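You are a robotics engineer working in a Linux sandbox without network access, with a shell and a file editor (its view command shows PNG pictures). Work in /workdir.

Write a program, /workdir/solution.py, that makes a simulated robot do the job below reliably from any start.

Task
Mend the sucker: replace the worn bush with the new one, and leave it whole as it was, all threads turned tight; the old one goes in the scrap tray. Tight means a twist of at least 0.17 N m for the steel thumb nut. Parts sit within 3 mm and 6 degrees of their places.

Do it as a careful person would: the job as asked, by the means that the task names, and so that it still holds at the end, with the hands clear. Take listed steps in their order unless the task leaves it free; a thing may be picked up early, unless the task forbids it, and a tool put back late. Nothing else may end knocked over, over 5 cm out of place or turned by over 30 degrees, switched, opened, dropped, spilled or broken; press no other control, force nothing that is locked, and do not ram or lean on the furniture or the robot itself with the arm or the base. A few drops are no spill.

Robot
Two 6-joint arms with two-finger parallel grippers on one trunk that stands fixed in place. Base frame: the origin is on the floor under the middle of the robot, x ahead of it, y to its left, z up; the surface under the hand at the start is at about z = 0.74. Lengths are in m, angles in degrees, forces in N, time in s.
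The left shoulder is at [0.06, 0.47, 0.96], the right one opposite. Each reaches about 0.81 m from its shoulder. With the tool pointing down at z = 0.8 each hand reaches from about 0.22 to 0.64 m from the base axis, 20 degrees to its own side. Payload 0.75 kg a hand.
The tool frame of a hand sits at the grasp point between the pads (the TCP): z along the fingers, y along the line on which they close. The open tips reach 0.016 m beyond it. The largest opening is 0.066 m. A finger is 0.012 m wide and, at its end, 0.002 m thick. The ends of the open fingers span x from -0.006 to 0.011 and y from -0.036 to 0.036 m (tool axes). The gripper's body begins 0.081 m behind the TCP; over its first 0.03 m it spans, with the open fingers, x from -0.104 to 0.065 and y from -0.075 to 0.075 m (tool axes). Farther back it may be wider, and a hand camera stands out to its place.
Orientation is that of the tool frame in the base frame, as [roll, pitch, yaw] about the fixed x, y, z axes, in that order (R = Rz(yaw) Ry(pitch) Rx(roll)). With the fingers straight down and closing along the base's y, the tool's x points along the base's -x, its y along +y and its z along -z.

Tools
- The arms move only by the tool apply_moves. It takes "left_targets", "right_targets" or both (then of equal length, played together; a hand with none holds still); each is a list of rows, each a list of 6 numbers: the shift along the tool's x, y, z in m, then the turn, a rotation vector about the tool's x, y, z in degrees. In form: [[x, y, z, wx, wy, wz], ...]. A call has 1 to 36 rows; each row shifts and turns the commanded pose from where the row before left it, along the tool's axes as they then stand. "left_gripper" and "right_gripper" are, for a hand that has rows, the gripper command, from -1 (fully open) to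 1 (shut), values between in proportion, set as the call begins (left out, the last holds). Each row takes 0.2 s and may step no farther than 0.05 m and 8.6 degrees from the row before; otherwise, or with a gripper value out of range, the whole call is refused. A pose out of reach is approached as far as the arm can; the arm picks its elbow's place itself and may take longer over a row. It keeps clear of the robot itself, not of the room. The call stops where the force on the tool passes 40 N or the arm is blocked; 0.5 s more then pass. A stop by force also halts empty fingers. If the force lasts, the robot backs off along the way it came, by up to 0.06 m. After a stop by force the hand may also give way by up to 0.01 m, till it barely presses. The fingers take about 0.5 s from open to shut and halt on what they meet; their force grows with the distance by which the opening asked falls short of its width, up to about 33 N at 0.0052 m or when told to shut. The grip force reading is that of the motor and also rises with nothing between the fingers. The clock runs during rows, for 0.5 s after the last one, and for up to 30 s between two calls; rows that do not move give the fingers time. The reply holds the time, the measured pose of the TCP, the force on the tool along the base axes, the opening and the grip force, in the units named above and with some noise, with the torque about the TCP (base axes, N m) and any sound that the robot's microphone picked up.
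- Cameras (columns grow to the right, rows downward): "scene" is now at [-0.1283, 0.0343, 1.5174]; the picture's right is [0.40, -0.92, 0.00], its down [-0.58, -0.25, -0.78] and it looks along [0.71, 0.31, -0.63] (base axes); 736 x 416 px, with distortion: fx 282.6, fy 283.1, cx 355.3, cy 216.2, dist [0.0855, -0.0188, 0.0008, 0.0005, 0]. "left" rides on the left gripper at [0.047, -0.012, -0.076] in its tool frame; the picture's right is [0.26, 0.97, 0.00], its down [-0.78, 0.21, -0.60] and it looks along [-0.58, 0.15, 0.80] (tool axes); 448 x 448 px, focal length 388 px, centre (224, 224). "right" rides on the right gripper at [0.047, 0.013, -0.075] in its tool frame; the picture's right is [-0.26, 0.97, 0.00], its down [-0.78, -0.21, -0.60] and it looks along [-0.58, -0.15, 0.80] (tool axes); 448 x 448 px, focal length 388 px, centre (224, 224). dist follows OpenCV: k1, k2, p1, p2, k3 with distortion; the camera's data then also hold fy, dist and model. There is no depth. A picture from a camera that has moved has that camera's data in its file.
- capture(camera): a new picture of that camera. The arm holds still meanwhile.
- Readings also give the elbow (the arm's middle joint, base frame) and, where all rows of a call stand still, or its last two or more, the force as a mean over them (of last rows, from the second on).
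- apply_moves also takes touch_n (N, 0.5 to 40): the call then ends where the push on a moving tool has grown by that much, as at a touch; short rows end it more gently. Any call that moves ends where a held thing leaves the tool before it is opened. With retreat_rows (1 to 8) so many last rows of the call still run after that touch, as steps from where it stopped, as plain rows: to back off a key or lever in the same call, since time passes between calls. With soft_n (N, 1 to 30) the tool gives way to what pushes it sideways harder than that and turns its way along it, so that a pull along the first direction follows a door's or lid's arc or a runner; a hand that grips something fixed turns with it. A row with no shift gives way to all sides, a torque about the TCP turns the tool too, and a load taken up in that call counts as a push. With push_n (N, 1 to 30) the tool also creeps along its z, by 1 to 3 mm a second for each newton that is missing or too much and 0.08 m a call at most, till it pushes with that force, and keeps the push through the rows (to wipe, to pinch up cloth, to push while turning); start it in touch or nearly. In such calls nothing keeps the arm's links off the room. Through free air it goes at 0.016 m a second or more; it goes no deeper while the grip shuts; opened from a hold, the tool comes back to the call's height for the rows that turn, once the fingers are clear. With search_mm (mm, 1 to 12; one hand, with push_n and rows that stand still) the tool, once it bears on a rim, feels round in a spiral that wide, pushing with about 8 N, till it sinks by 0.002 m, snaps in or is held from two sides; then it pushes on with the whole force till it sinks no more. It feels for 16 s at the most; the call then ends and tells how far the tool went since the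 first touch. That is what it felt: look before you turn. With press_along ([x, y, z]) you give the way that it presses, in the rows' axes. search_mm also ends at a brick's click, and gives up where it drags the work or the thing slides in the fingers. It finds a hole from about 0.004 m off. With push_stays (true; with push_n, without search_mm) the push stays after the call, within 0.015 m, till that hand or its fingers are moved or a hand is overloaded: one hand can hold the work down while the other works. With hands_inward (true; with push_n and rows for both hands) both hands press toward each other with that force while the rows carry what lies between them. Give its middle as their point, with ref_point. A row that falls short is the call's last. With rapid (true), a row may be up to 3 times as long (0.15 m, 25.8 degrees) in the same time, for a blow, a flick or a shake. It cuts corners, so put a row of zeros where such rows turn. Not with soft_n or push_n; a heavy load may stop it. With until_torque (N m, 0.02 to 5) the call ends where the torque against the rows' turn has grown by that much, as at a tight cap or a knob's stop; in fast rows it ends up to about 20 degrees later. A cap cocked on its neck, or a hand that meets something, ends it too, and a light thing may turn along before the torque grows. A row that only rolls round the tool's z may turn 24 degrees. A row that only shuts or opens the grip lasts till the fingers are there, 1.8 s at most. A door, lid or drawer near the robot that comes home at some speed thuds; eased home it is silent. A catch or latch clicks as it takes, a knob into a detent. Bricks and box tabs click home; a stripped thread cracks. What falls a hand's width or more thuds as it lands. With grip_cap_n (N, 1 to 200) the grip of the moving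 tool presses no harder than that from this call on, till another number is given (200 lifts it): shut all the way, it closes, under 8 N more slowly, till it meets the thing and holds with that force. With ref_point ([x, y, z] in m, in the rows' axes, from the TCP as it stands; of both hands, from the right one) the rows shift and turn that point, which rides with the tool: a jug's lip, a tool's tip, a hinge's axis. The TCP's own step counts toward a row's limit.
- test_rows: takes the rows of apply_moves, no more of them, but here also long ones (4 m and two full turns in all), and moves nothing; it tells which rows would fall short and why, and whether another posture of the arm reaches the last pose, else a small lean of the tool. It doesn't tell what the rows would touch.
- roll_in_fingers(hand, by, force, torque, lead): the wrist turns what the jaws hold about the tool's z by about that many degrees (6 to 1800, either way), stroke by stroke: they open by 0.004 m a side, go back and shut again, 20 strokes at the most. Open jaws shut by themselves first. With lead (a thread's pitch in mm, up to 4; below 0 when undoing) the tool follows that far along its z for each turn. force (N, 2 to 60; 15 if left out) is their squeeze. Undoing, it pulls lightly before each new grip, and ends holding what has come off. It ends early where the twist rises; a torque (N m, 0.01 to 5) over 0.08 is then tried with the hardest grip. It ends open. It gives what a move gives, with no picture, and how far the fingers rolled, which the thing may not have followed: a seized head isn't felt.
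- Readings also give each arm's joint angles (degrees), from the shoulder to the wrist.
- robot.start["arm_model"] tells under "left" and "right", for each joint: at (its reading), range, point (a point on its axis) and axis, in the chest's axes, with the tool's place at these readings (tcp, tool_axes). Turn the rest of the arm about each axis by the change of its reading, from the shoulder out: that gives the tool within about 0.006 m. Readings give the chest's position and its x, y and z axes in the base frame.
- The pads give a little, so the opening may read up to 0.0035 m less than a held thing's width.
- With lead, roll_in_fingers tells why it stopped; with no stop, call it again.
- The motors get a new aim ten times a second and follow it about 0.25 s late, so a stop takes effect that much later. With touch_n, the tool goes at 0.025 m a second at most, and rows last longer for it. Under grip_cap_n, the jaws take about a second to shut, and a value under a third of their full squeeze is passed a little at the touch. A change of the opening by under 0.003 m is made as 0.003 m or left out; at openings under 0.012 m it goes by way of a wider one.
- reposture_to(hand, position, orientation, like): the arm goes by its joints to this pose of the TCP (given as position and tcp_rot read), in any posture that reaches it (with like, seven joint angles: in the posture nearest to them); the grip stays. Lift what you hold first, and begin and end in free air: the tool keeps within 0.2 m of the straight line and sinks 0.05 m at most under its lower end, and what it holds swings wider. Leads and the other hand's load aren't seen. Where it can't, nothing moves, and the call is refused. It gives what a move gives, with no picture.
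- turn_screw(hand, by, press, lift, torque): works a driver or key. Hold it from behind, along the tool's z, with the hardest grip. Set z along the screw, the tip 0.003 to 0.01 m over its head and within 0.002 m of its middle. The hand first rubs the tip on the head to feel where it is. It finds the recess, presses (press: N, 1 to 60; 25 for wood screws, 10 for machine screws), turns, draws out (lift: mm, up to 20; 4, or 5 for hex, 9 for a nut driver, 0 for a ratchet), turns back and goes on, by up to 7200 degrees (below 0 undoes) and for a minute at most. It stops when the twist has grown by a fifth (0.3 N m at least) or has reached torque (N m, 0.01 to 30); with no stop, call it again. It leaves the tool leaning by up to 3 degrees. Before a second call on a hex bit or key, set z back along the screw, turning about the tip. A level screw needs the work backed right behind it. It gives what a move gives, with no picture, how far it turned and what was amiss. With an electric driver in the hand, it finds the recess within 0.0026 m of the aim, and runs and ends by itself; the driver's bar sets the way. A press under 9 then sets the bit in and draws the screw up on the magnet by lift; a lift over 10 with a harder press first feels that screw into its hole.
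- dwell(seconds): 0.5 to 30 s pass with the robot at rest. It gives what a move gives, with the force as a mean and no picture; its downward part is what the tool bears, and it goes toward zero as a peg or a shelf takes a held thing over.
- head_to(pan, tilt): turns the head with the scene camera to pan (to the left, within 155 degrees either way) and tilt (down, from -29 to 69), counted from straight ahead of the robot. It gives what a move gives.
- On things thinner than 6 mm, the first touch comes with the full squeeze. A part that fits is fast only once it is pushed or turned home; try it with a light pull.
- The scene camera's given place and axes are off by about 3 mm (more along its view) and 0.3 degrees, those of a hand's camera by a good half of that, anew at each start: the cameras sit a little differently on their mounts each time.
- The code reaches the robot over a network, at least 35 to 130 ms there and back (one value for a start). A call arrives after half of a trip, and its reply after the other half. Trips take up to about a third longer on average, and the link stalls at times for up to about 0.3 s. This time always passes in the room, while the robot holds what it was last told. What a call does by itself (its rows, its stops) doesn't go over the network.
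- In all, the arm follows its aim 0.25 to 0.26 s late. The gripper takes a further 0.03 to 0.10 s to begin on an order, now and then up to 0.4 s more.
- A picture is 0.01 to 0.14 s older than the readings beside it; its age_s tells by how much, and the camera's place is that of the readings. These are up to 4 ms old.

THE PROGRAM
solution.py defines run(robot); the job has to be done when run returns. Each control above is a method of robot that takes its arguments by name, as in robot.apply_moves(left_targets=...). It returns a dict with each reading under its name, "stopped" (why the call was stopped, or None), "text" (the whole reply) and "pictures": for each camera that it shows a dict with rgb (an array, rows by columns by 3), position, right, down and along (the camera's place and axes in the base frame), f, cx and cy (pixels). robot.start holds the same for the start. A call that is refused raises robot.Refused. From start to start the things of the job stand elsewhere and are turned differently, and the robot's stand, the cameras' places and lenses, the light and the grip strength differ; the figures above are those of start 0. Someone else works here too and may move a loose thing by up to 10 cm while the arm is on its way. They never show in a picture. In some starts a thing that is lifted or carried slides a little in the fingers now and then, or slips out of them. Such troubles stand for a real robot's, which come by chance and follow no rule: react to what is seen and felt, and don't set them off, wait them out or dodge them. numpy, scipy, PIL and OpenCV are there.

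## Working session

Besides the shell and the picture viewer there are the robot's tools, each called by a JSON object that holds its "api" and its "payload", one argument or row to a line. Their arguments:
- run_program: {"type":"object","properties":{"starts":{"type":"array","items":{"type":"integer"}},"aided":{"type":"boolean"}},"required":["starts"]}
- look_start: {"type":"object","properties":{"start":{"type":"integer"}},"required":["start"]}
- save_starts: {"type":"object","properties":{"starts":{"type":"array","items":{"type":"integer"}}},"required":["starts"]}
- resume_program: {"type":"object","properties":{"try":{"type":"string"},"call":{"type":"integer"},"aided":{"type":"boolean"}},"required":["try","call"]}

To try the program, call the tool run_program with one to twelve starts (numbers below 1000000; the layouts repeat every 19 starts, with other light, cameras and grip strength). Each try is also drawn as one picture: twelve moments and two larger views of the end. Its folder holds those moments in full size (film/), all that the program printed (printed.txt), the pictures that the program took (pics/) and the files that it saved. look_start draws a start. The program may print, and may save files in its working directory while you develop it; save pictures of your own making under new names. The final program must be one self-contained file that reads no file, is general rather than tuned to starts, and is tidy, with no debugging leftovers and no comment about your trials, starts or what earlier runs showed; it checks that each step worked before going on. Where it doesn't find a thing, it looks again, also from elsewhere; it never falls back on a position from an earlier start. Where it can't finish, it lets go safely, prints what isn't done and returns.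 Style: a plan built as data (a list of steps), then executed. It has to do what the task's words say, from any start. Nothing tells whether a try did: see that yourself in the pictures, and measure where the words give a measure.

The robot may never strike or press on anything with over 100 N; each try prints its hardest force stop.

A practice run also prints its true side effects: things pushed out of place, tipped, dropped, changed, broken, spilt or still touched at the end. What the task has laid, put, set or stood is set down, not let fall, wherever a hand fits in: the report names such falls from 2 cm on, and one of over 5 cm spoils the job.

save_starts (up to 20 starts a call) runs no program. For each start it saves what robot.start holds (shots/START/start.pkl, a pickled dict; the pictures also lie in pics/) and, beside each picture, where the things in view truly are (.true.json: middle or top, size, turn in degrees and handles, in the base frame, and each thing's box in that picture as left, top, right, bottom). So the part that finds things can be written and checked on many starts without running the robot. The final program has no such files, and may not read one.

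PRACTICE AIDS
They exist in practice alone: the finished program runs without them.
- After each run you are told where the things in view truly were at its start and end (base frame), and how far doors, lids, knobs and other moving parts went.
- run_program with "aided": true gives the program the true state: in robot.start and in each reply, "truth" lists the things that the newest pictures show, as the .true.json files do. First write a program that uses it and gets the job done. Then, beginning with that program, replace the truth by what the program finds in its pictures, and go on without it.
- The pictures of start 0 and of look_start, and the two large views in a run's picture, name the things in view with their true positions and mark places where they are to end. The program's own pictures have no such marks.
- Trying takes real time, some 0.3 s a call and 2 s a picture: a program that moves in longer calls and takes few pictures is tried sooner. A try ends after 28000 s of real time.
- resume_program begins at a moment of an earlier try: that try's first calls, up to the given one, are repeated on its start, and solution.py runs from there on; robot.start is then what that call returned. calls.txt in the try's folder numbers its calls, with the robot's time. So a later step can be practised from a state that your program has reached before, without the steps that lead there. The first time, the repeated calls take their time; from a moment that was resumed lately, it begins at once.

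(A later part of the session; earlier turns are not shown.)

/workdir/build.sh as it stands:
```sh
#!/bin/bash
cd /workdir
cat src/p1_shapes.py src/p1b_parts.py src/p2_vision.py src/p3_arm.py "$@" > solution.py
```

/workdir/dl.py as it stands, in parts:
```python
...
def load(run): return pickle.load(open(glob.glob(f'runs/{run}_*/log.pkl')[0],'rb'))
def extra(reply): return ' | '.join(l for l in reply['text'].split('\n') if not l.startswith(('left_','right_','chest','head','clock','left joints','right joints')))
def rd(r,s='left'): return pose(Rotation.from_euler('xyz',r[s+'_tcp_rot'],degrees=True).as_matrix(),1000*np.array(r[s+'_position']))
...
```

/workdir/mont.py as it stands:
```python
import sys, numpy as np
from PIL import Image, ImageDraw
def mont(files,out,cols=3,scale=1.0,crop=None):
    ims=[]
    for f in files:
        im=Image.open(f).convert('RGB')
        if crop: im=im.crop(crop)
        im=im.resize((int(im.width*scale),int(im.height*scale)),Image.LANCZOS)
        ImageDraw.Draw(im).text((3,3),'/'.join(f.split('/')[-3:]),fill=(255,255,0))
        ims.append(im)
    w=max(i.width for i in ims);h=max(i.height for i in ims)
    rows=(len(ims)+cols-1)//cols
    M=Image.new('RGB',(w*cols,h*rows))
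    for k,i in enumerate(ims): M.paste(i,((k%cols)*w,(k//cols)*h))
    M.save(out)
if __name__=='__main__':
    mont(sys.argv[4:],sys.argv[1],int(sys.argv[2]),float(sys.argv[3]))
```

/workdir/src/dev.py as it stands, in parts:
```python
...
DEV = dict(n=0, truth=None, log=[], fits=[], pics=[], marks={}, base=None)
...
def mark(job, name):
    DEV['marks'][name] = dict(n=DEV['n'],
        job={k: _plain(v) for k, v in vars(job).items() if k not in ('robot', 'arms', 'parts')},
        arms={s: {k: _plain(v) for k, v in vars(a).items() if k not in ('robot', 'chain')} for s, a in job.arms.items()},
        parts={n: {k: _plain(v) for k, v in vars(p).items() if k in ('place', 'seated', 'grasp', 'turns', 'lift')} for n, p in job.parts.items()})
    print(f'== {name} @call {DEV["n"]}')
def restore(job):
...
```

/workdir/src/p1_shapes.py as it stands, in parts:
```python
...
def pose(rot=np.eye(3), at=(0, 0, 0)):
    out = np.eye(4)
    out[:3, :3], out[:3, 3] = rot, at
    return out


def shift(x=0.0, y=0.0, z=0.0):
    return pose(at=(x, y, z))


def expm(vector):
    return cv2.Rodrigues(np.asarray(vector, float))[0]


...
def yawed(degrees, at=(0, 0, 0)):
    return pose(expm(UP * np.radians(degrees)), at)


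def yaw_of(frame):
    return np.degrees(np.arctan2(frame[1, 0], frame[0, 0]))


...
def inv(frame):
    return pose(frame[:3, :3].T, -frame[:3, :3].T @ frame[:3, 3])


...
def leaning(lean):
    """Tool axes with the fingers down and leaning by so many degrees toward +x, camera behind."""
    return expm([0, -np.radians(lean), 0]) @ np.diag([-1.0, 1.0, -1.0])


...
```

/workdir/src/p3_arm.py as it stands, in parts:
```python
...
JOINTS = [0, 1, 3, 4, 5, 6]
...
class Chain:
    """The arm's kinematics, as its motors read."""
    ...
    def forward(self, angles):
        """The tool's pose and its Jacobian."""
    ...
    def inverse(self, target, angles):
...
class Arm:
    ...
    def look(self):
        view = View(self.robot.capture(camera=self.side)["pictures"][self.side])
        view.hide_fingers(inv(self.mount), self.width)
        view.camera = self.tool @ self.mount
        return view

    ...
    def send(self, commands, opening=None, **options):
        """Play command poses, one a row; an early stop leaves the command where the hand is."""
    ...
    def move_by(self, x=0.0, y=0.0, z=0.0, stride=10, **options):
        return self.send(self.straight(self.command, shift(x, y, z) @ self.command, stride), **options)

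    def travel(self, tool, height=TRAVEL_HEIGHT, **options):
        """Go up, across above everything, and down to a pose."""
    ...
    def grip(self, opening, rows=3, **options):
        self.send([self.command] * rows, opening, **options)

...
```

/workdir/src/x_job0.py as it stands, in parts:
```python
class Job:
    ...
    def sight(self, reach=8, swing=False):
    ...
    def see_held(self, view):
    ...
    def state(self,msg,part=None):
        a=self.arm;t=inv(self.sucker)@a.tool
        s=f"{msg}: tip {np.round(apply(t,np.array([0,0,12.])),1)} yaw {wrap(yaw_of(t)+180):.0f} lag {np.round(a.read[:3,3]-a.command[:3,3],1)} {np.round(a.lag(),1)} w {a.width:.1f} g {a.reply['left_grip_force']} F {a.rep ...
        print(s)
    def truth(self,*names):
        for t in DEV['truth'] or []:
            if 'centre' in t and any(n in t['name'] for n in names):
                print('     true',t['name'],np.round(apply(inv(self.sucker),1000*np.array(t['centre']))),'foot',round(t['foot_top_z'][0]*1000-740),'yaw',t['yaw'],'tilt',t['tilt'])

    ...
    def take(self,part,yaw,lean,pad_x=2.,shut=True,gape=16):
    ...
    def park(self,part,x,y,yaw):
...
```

View /workdir/v/a.png

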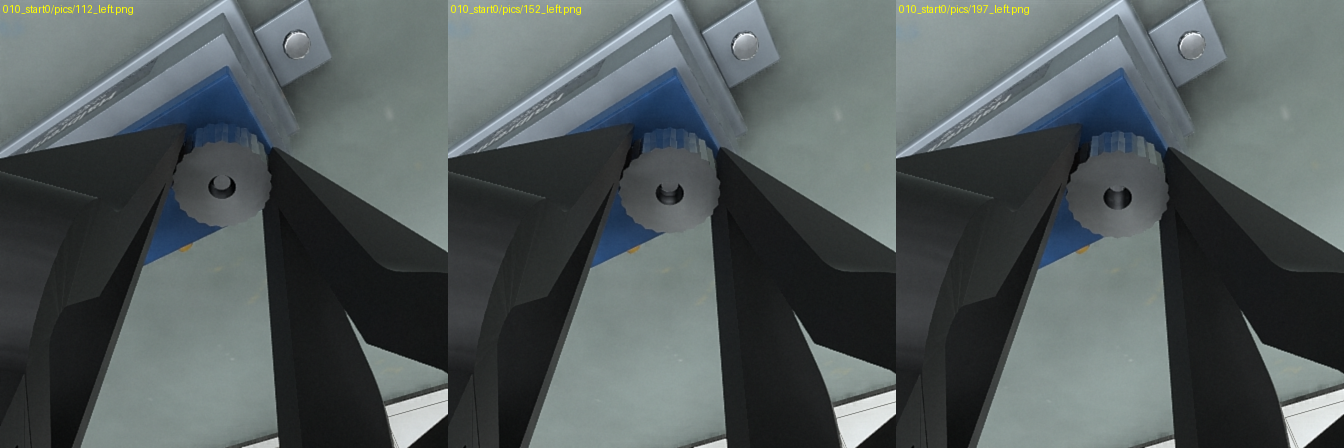

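```bash
cd /workdir && cat > src/x1.py <<'EOF'

RESUME=('010','s15')
def run(robot):
    J=Job(robot);restore(J);arm=J.arm;P=J.parts
    def roll(deg,**kw):
        n=int(np.ceil(abs(deg)/20))
        return arm.send([arm.command@yawed(-deg*(k+1)/n) for k in range(n)],**kw)
    for i in range(16,44):
        arm.grip(33,rows=1)
        roll(-90)
        if i in (16,20,24,28): arm.move_by(z=3)
        arm.grip(0,rows=1)
        roll(90);J.state('turn')
        arm.look()
        t=[t for t in DEV['truth'] if 'nut' in t['name'] and 'centre' in t][0];print('   ',t['centre'],t['foot_top_z'],t['yaw'],t['tilt'])
        mark(J,f's{i}')
EOF
./build.sh src/x_job0.py src/x1.py src/dev.py && python -c "import solution"; sed -n 168,173p runs/010*/calls.txt
```

```text
168 175.4 s apply_moves
169 177.0 s apply_moves
170 177.0 s capture
171 178.0 s apply_moves
172 179.5 s apply_moves
```

{"api": "resume_program", "payload": {
  "try": "010_start0",
  "call": 170,
  "aided": true
}}

```text
start 0: the program ran to its end; ended at 323 s after 144 calls; force stops 0; side effects: lifter nut0 is still touched; picture: runs/011_start0/film.png
truly, at the start (base frame, m): sucker piston middle [0.509, 0.255, 0.802], turned -45.0 degrees; new bush middle [0.333, 0.271, 0.755], turned 20.0 degrees; blue cover plate middle [0.509, 0.255, 0.804], turned -45.0 degrees; white spacer ring middle [0.509, 0.255, 0.832], turned -45.0 degrees; steel thumb nut middle [0.477, 0.286, 0.814], turned -45.0 degrees; steel thumb nut middle [0.541, 0.223, 0.814], turned -45.0 degrees; red sucker cup middle [0.509, 0.255, 0.847], turned -45.0 degrees; worn bush middle [0.509, 0.255, 0.793], turned -45.0 degrees; scrap tray top [0.516, -0.134, 0.744], turned -56.0 degrees; scrap tray middle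 [0.516, -0.134, 0.752], turned -56.0 degrees
truly, at the end (base frame, m): sucker piston middle [0.508, 0.255, 0.811], turned -44.0 degrees; new bush middle [0.333, 0.271, 0.755], turned 20.0 degrees; blue cover plate middle [0.509, 0.255, 0.804], turned -45.0 degrees; white spacer ring middle [0.434, 0.195, 0.746], turned -45.0 degrees; steel thumb nut middle [0.477, 0.286, 0.82], turned -44.0 degrees; steel thumb nut middle [0.541, 0.223, 0.814], turned -45.0 degrees; red sucker cup middle [0.388, 0.234, 0.748], turned -45.0 degrees; scrap tray top [0.516, -0.134, 0.744], turned -56.0 degrees; leaflet middle [0.749, 0.534, 0.873], turned -44.0 degrees; scrap tray middle [0.516, -0.134, 0.752], turned -56.0 degrees
 -0.06  
    [0.477, 0.286, 0.821] [0.814, 0.827] -44.0 2
== s31 @call 254
turn: tip [-46.   -1.   78.2] yaw 44 lag [ 2.8  0.1 -6.5] [-0.2  1.5 -1.   0.5 -0.  -0.8] w 22.1 g 33.4 F [12.2, -5.8, 0.1] Tz -0.08  
    [0.477, 0.286, 0.82] [0.814, 0.827] 46.0 2
== s32 @call 259
turn: tip [-46.1  -1.1  78.5] yaw 44 lag [ 2.6  0.1 -6.2] [-0.2  1.4 -1.   0.6 -0.1 -1. ] w 22.4 g 32.9 F [1.9, -0.3, -0.7] Tz -0.04  
    [0.477, 0.286, 0.82] [0.814, 0.827] 136.0 2
== s33 @call 264
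turn: tip [-46.   -1.2  78.8] yaw 44 lag [ 2.7 -0.1 -5.9] [-0.2  1.4 -1.   0.5  0.  -1. ] w 22.4 g 33.6 F [6.8, -1.7, 0.4] Tz -0.08  
    [0.477, 0.286, 0.82] [0.814, 0.827] -134.0 2
== s34 @call 269
turn: tip [-45.7  -0.2  78.9] yaw 45 lag [ 3.5  0.4 -5.8] [-0.3  1.4 -1.1  0.6 -0.  -0.6] w 22.1 g 32.9 F [11.6, -4.9, 0.1] Tz 0.01  
    [0.477, 0.286, 0.82] [0.814, 0.827] -44.0 2
== s35 @call 274
turn: tip [-46.4  -1.2  79. ] yaw 44 lag [ 2.4  0.2 -5.7] [-0.2  1.3 -0.9  0.5 -0.1 -0.6] w 22.4 g 33.2 F [4.9, -1.5, -0.4] Tz 0.02  
    [0.477, 0.286, 0.82] [0.814, 0.827] 46.0 2
== s36 @call 279
turn: tip [-45.6  -0.7  79.2] yaw 45 lag [ 3.2  0.  -5.6] [-0.3  1.4 -1.   0.7 -0.1 -0.6] w 22.4 g 33.4 F [3.5, -1.8, 0.2] Tz 0.05  
    [0.477, 0.286, 0.82] [0.814, 0.827] 137.0 2
== s37 @call 284
turn: tip [-46.   -0.9  79.1] yaw 44 lag [ 2.9  0.1 -5.6] [-0.2  1.4 -1.1  0.5  0.1 -0.9] w 22.4 g 33.0 F [11.0, -5.9, -0.8] Tz -0.02  
    [0.477, 0.286, 0.82] [0.814, 0.827] -133.0 2
== s38 @call 289
turn: tip [-46.2  -0.8  79.4] yaw 44 lag [ 2.8  0.3 -5.3] [-0.2  1.3 -1.   0.5 -0.  -0.9] w 22.4 g 32.6 F [5.3, -2.1, -0.7] Tz -0.04  
    [0.477, 0.286, 0.82] [0.814, 0.827] -43.0 2
== s39 @call 294
turn: tip [-45.7  -0.7  79.2] yaw 44 lag [ 3.2  0.1 -5.5] [-0.2  1.4 -1.1  0.6 -0.  -0.9] w 22.4 g 33.2 F [9.2, -5.0, -0.6] Tz -0.01  
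    [0.477, 0.286, 0.82] [0.814, 0.827] 47.0 2
== s40 @call 299
turn: tip [-45.9  -0.7  79.6] yaw 44 lag [ 3.   0.2 -5.1] [-0.2  1.2 -0.9  0.5 -0.1 -0.7] w 22.4 g 33.3 F [10.0, -4.6, 0.2] Tz -0.01  
    [0.477, 0.286, 0.82] [0.814, 0.827] 137.0 2
== s41 @call 304
turn: tip [-45.8  -0.5  80.3] yaw 44 lag [ 3.2  0.3 -4.4] [-0.3  1.2 -1.   0.5 -0.  -1. ] w 22.4 g 33.3 F [6.4, -2.4, 0.0] Tz -0.02  
    [0.477, 0.286, 0.821] [0.814, 0.827] -134.0 2
== s42 @call 309
turn: tip [-46.3  -1.   79.8] yaw 44 lag [ 2.6  0.3 -4.9] [-0.2  1.2 -0.9  0.6 -0.  -0.7] w 22.1 g 33.8 F [6.6, -2.8, 0.3] Tz 0.01  
    [0.477, 0.286, 0.82] [0.814, 0.827] -44.0 2
== s43 @call 314
calls 314 pictures 28 real 131
```

```bash
cd /workdir && grep -E "^    \[" runs/011*/printed.txt | head -16; f=(runs/011*/pics/*left.png); python mont.py v/a.png 3 1.0 ${f[5]} ${f[12]} ${f[-1]}; python -c "
from dl import *
D=load('011')
for n,name,kw,r in D['log']:
    if name!='capture' and extra(r): print(n,extra(r))
print([t for t in D['truth'] if 'nut' in t['name']])
"
```

```text
    [0.477, 0.286, 0.818] [0.812, 0.824] 43.0 0
    [0.477, 0.286, 0.819] [0.813, 0.825] 135.0 0
    [0.477, 0.286, 0.819] [0.813, 0.825] -136.0 0
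    [0.477, 0.286, 0.819] [0.813, 0.825] -45.0 0
    [0.477, 0.286, 0.819] [0.813, 0.825] 46.0 0
    [0.477, 0.286, 0.82] [0.814, 0.826] 136.0 0
    [0.477, 0.286, 0.82] [0.814, 0.826] -133.0 0
    [0.477, 0.287, 0.82] [0.814, 0.826] -44.0 0
    [0.477, 0.286, 0.821] [0.815, 0.828] 47.0 2
    [0.477, 0.286, 0.82] [0.814, 0.827] 136.0 2
    [0.477, 0.286, 0.821] [0.815, 0.828] -135.0 2
    [0.477, 0.286, 0.82] [0.814, 0.827] -46.0 2
    [0.477, 0.286, 0.821] [0.815, 0.828] 46.0 2
    [0.477, 0.286, 0.82] [0.814, 0.827] 136.0 2
    [0.477, 0.286, 0.821] [0.814, 0.827] -134.0 2
    [0.477, 0.286, 0.821] [0.814, 0.827] -44.0 2
[{'name': 'steel thumb nut', 'centre': [0.477, 0.286, 0.82], 'size': [0.024, 0.024, 0.012], 'yaw': -44.0, 'tilt': 2, 'foot_top_z': [0.814, 0.827]}, {'name': 'steel thumb nut', 'centre': [0.541, 0.223, 0.814], 'size': [0.024, 0.024, 0.012], 'yaw': -45.0, 'tilt': 0, 'foot_top_z': [0.808, 0.82]}]
```

View /workdir/v/a.png

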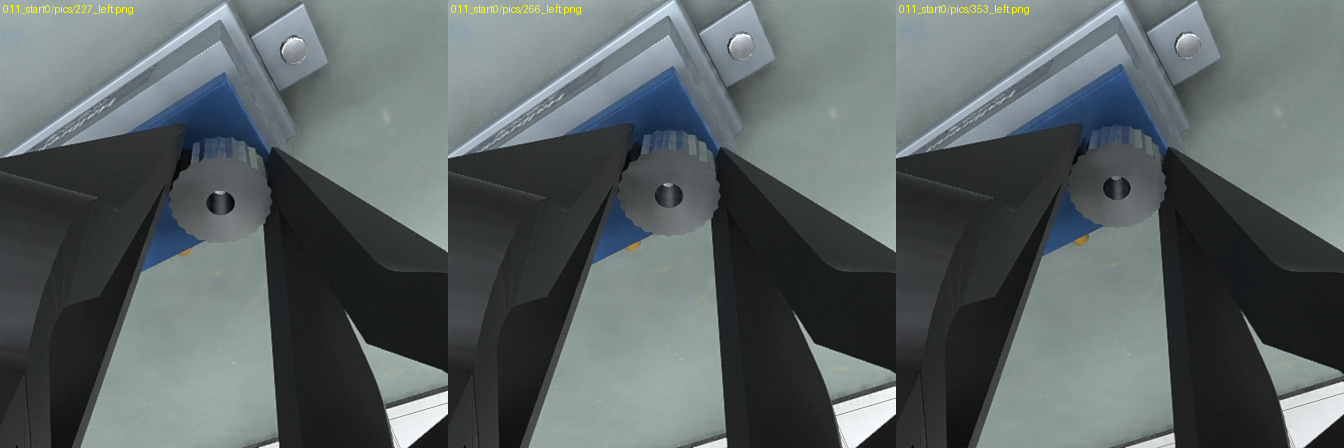

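```bash
cd /workdir && cat > t5.py <<'EOF'
from dl import *
rows=[]
for run in ('008','009'):
    D=load(run);c=rd(D['start']);ch=Chain(D['start'],'left');qp=None
    for n,name,kw,r in D['log']:
        if name=='roll_in_fingers':break
        for row in kw.get('left_targets',[]): c=c@pose(expm(np.radians(row[3:])),1000*np.array(row[:3]))
        if 'left_position' in r:
            q=ch.inverse(rd(r),np.radians(r['left_joint angles'])[JOINTS]);qc=ch.inverse(c,q)
            Jm=ch.forward(q)[1]
            tau=Jm[:3].T@np.array(r['left_ft_force'])/1000+Jm[3:].T@np.array(r['left_torque'])
            if qp is not None: rows.append(np.r_[np.degrees(q-qc),tau,np.degrees(q-qp),np.degrees(q)])
            qp=q
R=np.array(rows)
for j in range(6):
    A=np.c_[R[:,j],np.ones(len(R))];k,res=np.linalg.lstsq(A,R[:,6+j],rcond=None)[:2]
    up=R[:,12+j]>0.3;dn=R[:,12+j]<-0.3
    print(j,'K Nm/deg',k[0].round(3),'zero at',(-k[1]/k[0]).round(2),'rms',np.sqrt(res/len(R)).round(3),'| lag moving +',R[up,j].mean().round(2),R[up,j].std().round(2),up.sum(),' -',R[dn,j].mean().round(2),R[dn,j].std().round(2),dn.sum(),'range',R[:,j].min().round(2),R[:,j].max().round(2))
np.set_printoptions(precision=2)
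for r in R[-60:-20]: print(r[:6],r[12:18],r[6:12])
EOF
python t5.py
```

```text
0 K Nm/deg 1.196 zero at -0.0 rms [0.29] | lag moving + -0.06 0.24 9  - 0.07 0.22 10 range -1.78 0.52
1 K Nm/deg 3.792 zero at 0.44 rms [1.09] | lag moving + -0.22 0.24 25  - 0.92 0.66 21 range -1.58 1.91
2 K Nm/deg 3.306 zero at -0.25 rms [1.47] | lag moving + -0.8 0.23 29  - -0.12 0.52 26 range -1.73 0.7
3 K Nm/deg 0.422 zero at 0.24 rms [0.17] | lag moving + -0.05 0.28 15  - 0.07 0.3 26 range -0.62 0.71
4 K Nm/deg 0.791 zero at 0.28 rms [0.81] | lag moving + 0.04 0.37 37  - 0.5 0.26 46 range -0.67 1.43
5 K Nm/deg 0.055 zero at -0.46 rms [0.05] | lag moving + -0.13 0.35 33  - 0.09 0.38 19 range -0.73 0.93
[-0.17  0.26 -0.18  0.11  0.31 -0.16] [ 0.16  0.04 -0.07  0.02  0.33  0.13] [-0.34  0.73  2.39 -0.04  1.28 -0.03]
[-0.11  0.4  -0.05  0.09  0.23 -0.15] [ 0.01 -0.   -0.01 -0.01 -0.13  0.02] [ 0.19  1.05  1.36  0.02  0.71 -0.05]
[-0.04  0.53  0.1   0.07  0.18 -0.13] [ 0.02 -0.01  0.01 -0.   -0.    0.02] [-0.09  1.22  2.32  0.01  1.04 -0.06]
[ 0.02  0.64 -0.11 -0.12  0.24  0.03] [-0.   -0.02 -0.35 -0.17  0.11  0.14] [ 0.1   0.79 -0.26  0.05 -0.4  -0.01]
[-0.01  0.65 -0.12  0.03  0.24  0.03] [-0.03  0.01 -0.01  0.15 -0.   -0.01] [ 0.46  0.03 -1.11 -0.05 -0.69 -0.07]
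[-0.03  1.36  0.37  0.02 -0.09  0.25] [-0.02 -2.66 -3.86  0.51  7.31 -1.02] [ 0.02  3.63  1.72  0.06 -0.46 -0.03]
[-0.17 -0.38 -0.64  0.06  0.51 -0.05] [ 10.93  -2.72  32.99  -4.41 -32.3   16.99] [-0.47 -1.97 -2.08 -0.15 -0.4   0.08]
[-0.04 -0.42 -0.44 -0.15 -0.    0.14] [ 0.41  1.21  0.97 -1.37 -1.96  1.41] [-0.35 -1.97 -1.83 -0.12 -0.29  0.08]
[-0.04 -0.27 -0.46 -0.23  0.09  0.15] [-0.04  0.4   0.01  0.03  0.17 -0.1 ] [-0.17 -0.86  0.22 -0.15  0.16 -0.06]
[-0.04 -0.33 -0.43 -0.12  0.26  0.05] [-0.    0.16  0.03  0.03 -0.05 -0.  ] [ 0.31 -2.08 -2.05 -0.06 -0.45  0.01]
[-0.02 -0.22 -0.57 -0.09  0.5   0.05] [ 0.02  0.34 -0.13 -0.04  0.03  0.09] [-0.25 -1.21 -0.41 -0.06  0.32  0.04]
[-0.02 -0.35 -0.46 -0.11  0.31  0.06] [ 0.    0.09  0.11 -0.1  -0.41  0.11] [-0.19 -1.93 -1.53 -0.02 -0.13  0.11]
[-0.03 -0.55 -0.47 -0.03  0.51 -0.04] [-0.01  0.02 -0.02 -0.   -0.01 -0.01] [-0.31 -3.25 -1.1  -0.07  0.51  0.08]
[-0.03 -0.33 -0.5  -0.23  0.51  0.15] [-0.    0.22 -0.03 -0.2  -0.    0.19] [ 0.31 -1.89 -0.95  0.17  0.12  0.11]
[ 0.    1.12  0.15 -0.52 -0.17  0.56] [ 0.03 -5.63  0.03  1.93  6.83 -2.38] [-0.3   3.07  1.37 -0.09 -0.33 -0.07]
[ 0.06 -0.15 -0.84 -0.01  0.51  0.03] [-13.32   8.96 -38.75   9.15  32.09 -19.82] [ 0.22 -2.2  -1.91 -0.09 -0.32  0.01]
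[ 0.11  0.12 -1.23  0.33  0.81 -0.2 ] [-0.02  1.01  1.68  0.03 -2.2   0.  ] [-0.01 -2.06 -1.6  -0.04 -0.13 -0.01]
[ 0.14  0.3  -0.72  0.23  0.27 -0.24] [-0.03  0.11  1.24 -0.4  -1.28  0.08] [-0.2  -1.8  -2.51 -0.06 -0.98  0.04]
[ 0.11  0.42 -0.31  0.19  0.31 -0.19] [-0.05 -0.06  0.17  0.    0.32  0.04] [-0.4   1.4   3.66  0.02  2.02  0.01]
[-0.02  0.52 -0.08  0.24  0.37 -0.41] [-0.11 -0.01 -0.17  0.08  0.09 -0.25] [ 0.42  1.98  4.06  0.15  2.28 -0.01]
[-0.11  0.66 -0.21  0.13  0.5  -0.04] [ 0.01  0.05 -0.41 -0.15  0.1   0.55] [-0.08  1.55  2.77  0.14  1.56 -0.  ]
[-0.23  0.69 -0.25  0.13  0.52  0.06] [-0.    0.02 -0.04  0.    0.02  0.09] [0.27 0.2  0.56 0.22 0.55 0.01]
[-0.31  0.69 -0.25  0.13  0.51 -0.11] [ 0.04  0.   -0.    0.   -0.01 -0.16] [ 0.07  1.53  2.35 -0.02  1.17 -0.04]
[-0.4   0.69 -0.25  0.13  0.51 -0.11] [0. 0. 0. 0. 0. 0.] [-0.36  1.62  2.44 -0.19  1.19 -0.02]
[-0.34  0.67 -0.2   0.13  0.47 -0.15] [ 0.16 -0.02  0.05 -0.   -0.04 -0.04] [-0.33  1.55  2.65 -0.17  1.34 -0.04]
[-0.36  0.51 -0.33  0.21  0.69 -0.21] [-0.02 -0.02  0.04  0.07 -0.09 -0.05] [-0.17  0.39  1.52 -0.18  1.23 -0.07]
[-0.38  0.35 -0.49  0.21  0.73 -0.24] [-0.02 -0.02  0.   -0.   -0.26 -0.01] [-0.21  0.15  0.84 -0.14  0.8   0.01]
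[-0.31  0.22 -0.63  0.14  0.65 -0.15] [ 0.07  0.    0.02 -0.08 -0.37  0.11] [ 0.02 -1.21 -0.6  -0.14  0.27 -0.08]
[-0.33  0.13 -0.86  0.21  0.61 -0.22] [-0.02  0.06 -0.08  0.07 -0.34 -0.04] [-0.   -2.06 -1.97 -0.17 -0.44 -0.03]
[-0.26 -0.01 -0.97  0.22  0.73 -0.17] [ 0.07 -0.    0.05 -0.01 -0.18  0.07] [-0.34 -2.37 -2.42 -0.32 -0.63 -0.02]
[-0.25  0.04 -1.02  0.14  0.8  -0.12] [ 0.02  0.19  0.11 -0.08 -0.23  0.06] [-0.23 -2.29 -1.3  -0.21  0.24 -0.01]
[-0.27 -0.09 -1.2   0.22  1.04 -0.19] [-0.02  0.02 -0.04  0.08 -0.06 -0.05] [-0.09 -3.11 -1.32 -0.16  0.54 -0.03]
[-0.25 -0.21 -1.37  0.23  1.04 -0.19] [ 0.01  0.03 -0.02 -0.01 -0.29  0.02] [-0.1  -3.17 -1.5  -0.18  0.45 -0.06]
[-0.25 -0.38 -1.43  0.23  0.99 -0.2 ] [ 0.   -0.02  0.08 -0.01 -0.34  0.01] [-0.34 -5.52 -3.78 -0.14 -0.28  0.03]
[-0.27 -0.47 -1.66  0.24  1.31 -0.24] [-0.02  0.06 -0.09  0.    0.02 -0.02] [-0.52 -6.12 -3.06 -0.18  0.55 -0.01]
[-0.3  -0.7  -1.55  0.24  1.14 -0.28] [-0.04 -0.08  0.25 -0.01 -0.45 -0.02] [-0.51 -8.29 -5.97 -0.16 -0.78  0.04]
[-0.31 -0.81 -1.73  0.24  1.43 -0.31] [-0.01  0.05 -0.05  0.   -0.   -0.01] [-0.45 -8.85 -5.19 -0.18  0.1   0.01]
[-0.16  1.73 -0.13  0.12  0.21  0.18] [ 0.15 -0.21 -1.65  0.02  4.77  0.07] [ 0.14  3.23  1.54  0.04 -0.46  0.02]
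[-0.18  0.07 -1.1   0.42  0.69 -0.54] [ 1.52 -2.12  6.08 -4.12 -9.37  2.94] [-0.52 -2.45 -1.93 -0.16 -0.22  0.05]
[-0.15  0.11 -1.27  0.29  0.86 -0.32] [-0.    1.72  1.24 -0.21 -2.93  0.45] [-0.01 -2.63 -2.27 -0.11 -0.45 -0.02]
```

```bash
cd /workdir && cat > src/x1.py <<'EOF'

RESUME=('011','s27')
def run(robot):
    J=Job(robot);restore(J);arm=J.arm;P=J.parts
    sy=yaw_of(J.sucker)+90
    def roll(deg,**kw):
        n=int(np.ceil(abs(deg)/20))
        return arm.send([arm.command@yawed(-deg*(k+1)/n) for k in range(n)],**kw)
    def off(nut,x,y):
        roll(-45)
        J.held=nut;nut.seated=False;J.hold=inv(arm.tool)@J.sucker@shift(nut.seat[0,3],0,74.2)
        arm.move_by(z=40,stride=5);J.state('lifted')
        J.see_held(J.sight());J.truth('nut')
        mark(J,'held '+nut.name)
        J.park(nut,x,y,sy-60)
    off(P['first nut'],40,-100)
    mark(J,'second nut')
    nut=P['second nut']
    J.take(nut,sy-90,0,0.,shut=False,gape=10)
    roll(-45)
    for i in range(26):
        if i: arm.grip(33,rows=1);roll(-90)
        if i%4==3: arm.move_by(z=2.5)
        arm.grip(0,rows=1);roll(90)
        if i%4==0: J.state('turn')
    off(nut,40,-150)
    mark(J,'plate')
    for yaw,back,z in((sy-15,30,150),(sy-60,30,140),(sy+40,30,140)):
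        arm.travel(yawed(yaw,J.sucker[:3,3])@pose(leaning(0),[-back,0,z]),opening=66);J.sight()
    plate=P['plate']
    J.take(plate,sy-90,0)
    for i in range(7):
        arm.move_by(z=12,stride=4);J.state('pull')
    J.see_held(J.sight());J.truth('plate','piston','bush')
    J.park(plate,-10,-200,sy-90)
    mark(J,'bush')
    for yaw,back,z in((sy-15,30,150),(sy-60,30,135),(sy+40,30,135)):
        arm.travel(yawed(yaw,J.sucker[:3,3])@pose(leaning(0),[-back,0,z]),opening=66);J.sight()
    J.truth('plate','piston','bush')
    J.take(P['worn bush'],sy-45,0)
    mark(J,'bush gripped')
    for i in range(8):
        arm.move_by(z=12,stride=4);J.state('pull');arm.look();J.truth('worn','piston')
EOF
./build.sh src/x_job0.py src/x1.py src/dev.py && python -c "import solution"; grep s27 runs/011*/printed.txt
```

```text
== s27 @call 233
```

{"api": "resume_program", "payload": {
  "try": "011_start0",
  "call": 233,
  "aided": true
}}

```text
start 0: the program ran to its end; ended at 533 s after 244 calls; force stops 2, the hardest at 50 N; side effects: lifter piston is still touched; picture: runs/012_start0/film.png
truly, at the start (base frame, m): sucker piston middle [0.509, 0.255, 0.802], turned -45.0 degrees; new bush middle [0.333, 0.271, 0.755], turned 20.0 degrees; blue cover plate middle [0.509, 0.255, 0.804], turned -45.0 degrees; white spacer ring middle [0.509, 0.255, 0.832], turned -45.0 degrees; steel thumb nut middle [0.477, 0.286, 0.814], turned -45.0 degrees; steel thumb nut middle [0.541, 0.223, 0.814], turned -45.0 degrees; red sucker cup middle [0.509, 0.255, 0.847], turned -45.0 degrees; worn bush middle [0.509, 0.255, 0.793], turned -45.0 degrees; scrap tray top [0.516, -0.134, 0.744], turned -56.0 degrees; scrap tray middle [0.516, -0.134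, 0.752], turned -56.0 degrees
truly, at the end (base frame, m): sucker piston middle [0.505, 0.255, 0.818], turned -43.0 degrees; new bush middle [0.333, 0.271, 0.755], turned 20.0 degrees; blue cover plate middle [0.36, 0.121, 0.744], turned -45.0 degrees; white spacer ring middle [0.434, 0.195, 0.746], turned -45.0 degrees; steel thumb nut middle [0.346, 0.136, 0.754], turned -110.0 degrees; steel thumb nut middle [0.391, 0.094, 0.754], turned -24.0 degrees; red sucker cup middle [0.388, 0.234, 0.748], turned -45.0 degrees; worn bush middle [0.508, 0.255, 0.799], turned -35.0 degrees; scrap tray top [0.516, -0.134, 0.744], turned -56.0 degrees; leaflet middle [0.749, 0.534, 0.873], turned -44.0 degrees; scrap tray middle [0.516, -0.134, 0.752], turned -56.0 degrees
1. -1. 71.] foot 24 yaw -44.0 tilt 2
     true worn bush [ 0.  0. 53.] foot 38 yaw -45.0 tilt 1
pull: tip [-0.8 -1.1 60.8] yaw 44 lag [ -5.4  -1.4 -23.7] [ 0.4  2.6  0.3  0.3 -1.3 -0.1] w 32.4 g 32.3 F [7.8, -3.4, -19.6] Tz -0.1  stops so far: 1, the hardest at 50 N
     true sucker piston [-1. -1. 71.] foot 24 yaw -44.0 tilt 2
     true worn bush [ 0.  0. 54.] foot 38 yaw -44.0 tilt 3
pull: tip [ 0.7 -0.4 85.4] yaw 45 lag [ -3.9  -1.8 -11. ] [ 0.4  1.1  0.4  0.3 -0.7  0.2] w 10.8 g 33.0 F [3.2, -2.1, -0.8] Tz -0.1  stops so far: 1, the hardest at 50 N
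     true sucker piston [ 1. -1. 71.] foot 24 yaw -44.0 tilt 1
     true worn bush [ 0.  0. 53.] foot 38 yaw -37.0 tilt 0
pull: tip [-1.7 -1.8 87.7] yaw 45 lag [ -6.3  -1.  -20.8] [ 0.4  2.1  0.7  0.4 -1.   0.3] w 10.8 g 33.1 F [-3.1, 1.5, -17.5] Tz -0.1  stops so far: 1, the hardest at 50 N
     true sucker piston [-1. -1. 73.] foot 26 yaw -44.0 tilt 3
     true worn bush [-1. -1. 54.] foot 38 yaw -36.0 tilt 3
pull: tip [-3.1 -2.7 89.9] yaw 45 lag [ -7.7  -0.5 -30.6] [ 0.4  3.1  1.   0.4 -1.4  0.4] w 11.1 g 33.0 F [4.4, -3.1, -27.2] Tz -0.11  stops so far: 1, the hardest at 50 N
     true sucker piston [-2. -2. 75.] foot 27 yaw -44.0 tilt 5
     true worn bush [-1. -1. 55.] foot 38 yaw -36.0 tilt 5
pull: tip [-4.3 -3.7 94.7] yaw 44 lag [ -9.   -0.3 -37.9] [ 0.5  3.8  1.1  0.5 -1.4  0.3] w 10.8 g 33.1 F [11.6, -6.5, -31.9] Tz -0.12  stops so far: 1, the hardest at 50 N
     true sucker piston [-2. -2. 75.] foot 27 yaw -44.0 tilt 5
     true worn bush [-1. -1. 55.] foot 38 yaw -36.0 tilt 5
pull: tip [ -5.5  -4.6 101.5] yaw 44 lag [-10.2   0.  -43.1] [ 0.5  4.6  0.8  0.4 -0.8  0.3] w 10.8 g 33.0 F [16.8, -8.8, -29.9] Tz -0.06  stops so far: 1, the hardest at 50 N
     true sucker piston [-2. -2. 78.] foot 30 yaw -43.0 tilt 5
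     true worn bush [-1. -1. 58.] foot 41 yaw -35.0 tilt 5
pull: tip [ -5.7  -4.8 101.9] yaw 44 lag [0. 0. 0.] [ 0.   0.2 -0.2  0.4  0.  -0.2] w 10.8 g 32.5 F [2.1, -1.1, -2.3] Tz -0.01 stopped in row 3 (left hand): the force on the tool passed its limit at 40 N (the readings are from after the stop); the commanded pose is now the measured one stops so far: 2, the hardest at 50 N | stopped in row 3 (left hand): the force on the tool passed its limit at 40 N (the readings are from after the stop); the commanded pose is now the measured one
     true sucker piston [-3. -3. 78.] foot 30 yaw -43.0 tilt 6
     true worn bush [-1. -1. 59.] foot 42 yaw -35.0 tilt 6
calls 477 pictures 31 real 250
```

```bash
cd /workdir && grep -v "lower" runs/012*/printed.txt | head -72 | cut -c1-200; ls runs/012*/pics | grep png | tr '\n' ' '; f=(runs/012*/pics/*left.png); python mont.py v/a.png 3 1.0 ${f[1]} ${f[10]} ${f[14]} ${f[17]} ${f[19]} ${f[20]} ${f[22]} ${f[23]} ${f[-1]}
```

```text
lifted: tip [-49.5  -2.  109.2] yaw -1 lag [0. 0. 0.] [ 0.   0.2 -0.2  0.4  0.  -0.2] w 0.0 g 24.6 F [8.0, -2.9, 1.6] Tz 0.06 stopped in row 8 (left hand): the held thing left the tool; the commanded 
  sight 0.53 266 corr [-0.1  0.   0.6] [-0.1 -0.  -0.1]
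  held 0.0 0 moved [-0. -0.  0.] [-0.  0. -0.]
     true steel thumb nut [-45.   0.  80.] foot 74 yaw -110.0 tilt 0
     true steel thumb nut [45.  0. 74.] foot 68 yaw -45.0 tilt 0
== held first nut @call 236
  sight 0.0 0 corr [0. 0. 0.] [0. 0. 0.]
  held 0.0 0 moved [-0. -0.  0.] [-0.  0. -0.]
down: tip [ 38.6 -99.3   4.5] yaw 31 lag [ 0.9  2.9 16. ] [-0.2 -1.6 -0.2  0.2  2.2 -0.1] w 0.0 g 24.6 F [-18.0, 14.8, 24.3] Tz 0.0  
  sight 0.53 33 corr [0. 0. 0.] [0. 0. 0.]
     true steel thumb nut [-45.   0.  80.] foot 74 yaw -110.0 tilt 0
     true steel thumb nut [45.  0. 74.] foot 68 yaw -45.0 tilt 0
== second nut @call 254
  sight 0.63 225 corr [-0.2  0.9  0.6] [-0.2  0.3 -0. ]
  sight 0.54 216 corr [-0.   0.2 -0.5] [-0. -0. -0.]
settled False 16: tip [47.   1.  77.3] yaw -0 lag [-2.1 -0.6 -6. ] [ 0.2  1.1 -0.7  0.4  0.6  0.2] w 33.5 g 0.1 F [10.9, -7.3, -1.6] Tz 0.02  stops so far: 1, the hardest at 50 N
turn: tip [46.1  0.8 75.1] yaw 43 lag [-3.   0.2 -8.2] [ 0.1  1.  -0.   0.4  0.1 -1.6] w 22.4 g 33.0 F [13.1, -8.2, 0.2] Tz -0.2  stops so far: 1, the hardest at 50 N
turn: tip [45.7  0.7 77.9] yaw 45 lag [-3.3  0.5 -7.8] [ 0.1  0.8  0.1  0.3  0.  -0.1] w 22.7 g 33.5 F [17.7, -10.4, 0.5] Tz 0.05  stops so far: 1, the hardest at 50 N
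turn: tip [45.6  0.6 80.6] yaw 45 lag [-3.4  0.5 -7.6] [ 0.1  0.8  0.2  0.3  0.  -0.2] w 22.7 g 32.9 F [-5.3, 2.7, 0.1] Tz 0.01  stops so far: 1, the hardest at 50 N
turn: tip [45.  -0.1 81.4] yaw 45 lag [-4.3  0.5 -9.4] [ 0.2  0.9  0.4  0.4 -0.1 -0.1] w 22.4 g 32.8 F [-7.0, 3.3, -0.1] Tz -0.05  stops so far: 1, the hardest at 50 N
turn: tip [44.7 -0.2 84. ] yaw 44 lag [-4.6  0.6 -9.3] [ 0.1  0.9  0.4  0.5 -0.  -0.5] w 22.1 g 33.2 F [2.3, -1.6, 0.5] Tz -0.1  stops so far: 1, the hardest at 50 N
turn: tip [44.9  0.1 86.6] yaw 44 lag [-4.2  0.7 -9.2] [ 0.1  0.8  0.4  0.4 -0.1 -0.5] w 22.1 g 32.7 F [11.8, -7.5, -1.2] Tz -0.04  stops so far: 1, the hardest at 50 N
turn: tip [44.9 -0.2 89.6] yaw 45 lag [-4.4  0.5 -8.7] [ 0.2  0.9  0.2  0.4  0.2 -0.1] w 22.1 g 32.9 F [-4.9, 3.4, 0.6] Tz -0.11  stops so far: 1, the hardest at 50 N
lifted: tip [ 43.2   0.8 101.2] yaw -0 lag [0. 0. 0.] [ 0.   0.2 -0.2  0.4  0.  -0.2] w 0.0 g 25.0 F [8.1, -4.2, 0.9] Tz -0.01 stopped in row 4 (left hand): the held thing left the tool; the commanded
  sight 0.73 115 corr [ 0.  -0.2  0.4] [-0.1  0.   0. ]
  held 0.54 42 moved [ 1.1 -0.4  0.5] [-0.1  0.6 -0. ]
     true steel thumb nut [-45.   0.  80.] foot 74 yaw -110.0 tilt 0
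     true steel thumb nut [45.  0. 80.] foot 74 yaw -29.0 tilt 0
== held second nut @call 387
  sight 0.0 0 corr [0. 0. 0.] [0. 0. 0.]
  held 0.0 0 moved [-0. -0.  0.] [ 0.  0. -0.]
down: tip [  38.6 -150.2    9.2] yaw 30 lag [ 3.9 -2.3  7.3] [-0.  -0.5 -0.4  0.1 -0.1 -0.1] w 0.0 g 24.7 F [0.6, -1.0, 3.9] Tz 0.08  stops so far: 1, the hardest at 50 N
  sight 0.0 0 corr [0. 0. 0.] [0. 0. 0.]
     true steel thumb nut [-45.   0.  80.] foot 74 yaw -110.0 tilt 0
     true steel thumb nut [45.  0. 80.] foot 74 yaw -29.0 tilt 0
== plate @call 401
  sight 0.54 897 corr [ 0.2 -0.9  0.4] [ 0.3 -0.   0.1]
  sight 0.5 902 corr [-0.1  0.1 -0.1] [ 0.  -0.2 -0.1]
  sight 0.49 926 corr [ 0.5  0.1 -0. ] [ 0.   0.1 -0. ]
  sight 0.51 499 corr [0.2 0.8 0.3] [-0.5  0.6 -0. ]
  sight 0.44 447 corr [-0.3 -0.2 -0.1] [ 0.  -0.   0.1]
settled True 2: tip [ 1.8 -0.7 66.6] yaw -0 lag [ 0.8 -3.5  6.1] [ 0.3 -0.4 -0.4  0.5  0.1 -0.2] w 54.0 g 0.1 F [2.8, -1.4, 2.2] Tz -0.03  stops so far: 1, the hardest at 50 N
gripped: tip [ 1.8 -0.7 66.5] yaw 0 lag [ 0.8 -3.5  6.1] [ 0.3 -0.4 -0.3  0.4  0.   0.2] w 37.0 g 33.0 F [-3.2, 0.8, 2.0] Tz -0.01  stops so far: 1, the hardest at 50 N
  sight 0.32 266 corr [0.1 0.2 0. ] [ 0. -0. -0.]
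  held 0.6 142 moved [ 0.1  0.1 -0.8] [-1.1  0.3  0.1]
pull: tip [ 0.6 -1.  67.7] yaw -0 lag [-0.2 -3.  -4.8] [ 0.3  0.7 -0.1  0.4 -0.9  0. ] w 37.0 g 33.2 F [2.1, -1.3, -7.7] Tz -0.07  stops so far: 1, the hardest at 50 N
pull: tip [ 0.8 -0.9 73.3] yaw 0 lag [  0.1  -3.  -11.2] [ 0.3  1.5 -0.3  0.4 -1.1  0.2] w 37.0 g 33.3 F [9.8, -5.3, -13.7] Tz -0.04  stops so far: 1, the hardest at 50 N
pull: tip [ 0.8 -1.3 85.5] yaw 0 lag [  0.   -3.1 -11. ] [ 0.3  1.6 -0.4  0.5 -0.9  0.6] w 37.0 g 32.3 F [10.9, -5.4, -12.7] Tz 0.07  stops so far: 1, the hardest at 50 N
pull: tip [-3.5 -3.2 96.5] yaw 0 lag [ -4.1  -1.2 -12. ] [ 0.3  1.4  0.1  0.4 -0.2  0.5] w 37.0 g 33.1 F [4.3, -3.3, -8.8] Tz -0.03  stops so far: 1, the hardest at 50 N
pull: tip [ -4.8  -3.9 108.3] yaw -0 lag [ -5.3  -0.6 -12.2] [ 0.4  1.3  0.3  0.3 -0.   0.5] w 37.0 g 32.9 F [0.9, -0.6, -9.4] Tz 0.0  stops so far: 1, the hardest at 50 N
pull: tip [ -4.7  -3.7 120.4] yaw -0 lag [ -5.   -0.4 -12.1] [ 0.3  1.3  0.3  0.3 -0.   0.5] w 37.0 g 33.3 F [1.5, -0.6, -9.9] Tz -0.08  stops so far: 1, the hardest at 50 N
pull: tip [ -4.3  -3.5 132.3] yaw -0 lag [ -4.5  -0.5 -12.2] [ 0.3  1.2  0.4  0.3 -0.2  0.5] w 37.0 g 32.6 F [2.8, -1.6, -8.5] Tz -0.06  stops so far: 1, the hardest at 50 N
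  sight 0.15 118 corr [0. 0. 0.] [0. 0. 0.]
  held 0.55 164 moved [ 1.2  0.1 -0.8] [-0.4  5.8  0.2]
     true sucker piston [-1. -1. 71.] foot 24 yaw -44.0 tilt 2
     true new bush [-136. -113.   15.] foot 0 yaw 20.0 tilt 0
     true blue cover plate [ -5.  -4. 129.] foot 117 yaw -45.0 tilt 8
  sight 0.0 0 corr [0. 0. 0.] [0. 0. 0.]
  held 0.53 165 moved [ 0.2 -0.  -0.3] [ 1.9 -0.1 -0. ]
down: tip [ -10.1 -200.1    7.5] yaw -0 lag [ 1.5 -2.9  7.5] [ 0.4 -0.6 -0.4 -0.9  0.5  1.2] w 37.0 g 33.1 F [-4.6, 4.9, 8.0] Tz -0.02  stops so far: 1, the hardest at 50 N
  sight 0.0 0 corr [0. 0. 0.] [0. 0. 0.]
     true blue cover plate [ -11. -200.    4.] foot 0 yaw -45.0 tilt 0
== bush @call 439
  sight 0.48 989 corr [ 0.8 -0.6 -0. ] [0.2 0.1 0.1]
  sight 0.43 917 corr [0.1 0.1 0.7] [0. 0. 0.]
  sight 0.45 954 corr [ 0.1 -0.1  0.2] [-0.1 -0.1 -0. ]
     true sucker piston [-1. -1. 71.] foot 24 yaw -44.0 tilt 2
     true new bush [-136. -113.   15.] foot 0 yaw 20.0 tilt 0
     true blue cover plate [ -11. -200.    4.] foot 0 yaw -45.0 tilt 0
     true worn bush [ 0.  0. 53.] foot 38 yaw -45.0 tilt 0
  sight 0.33 737 corr [ 0.6 -0.2  0.1] [-0.   0.4  0.2]
  sight 0.27 642 corr [0. 0. 0.] [0. 0. 0.]
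268_left.png 272_left.png 274_left.png 291_left.png 293_left.png 296_left.png 433_left.png 435_left.png 447_left.png 450_left.png 452_left.png 454_left.png 457_left.png 464_left.png 468_left.png 476_left.png 478_left.png 488_left.png 490_left.png 492_left.png 494_left.png 496_left.png 507_left.png 511_left.png 513_left.png 515_left.png 517_left.png 519_left.png 521_left.png 523_left.png 525_left.png 527_left.png 
```

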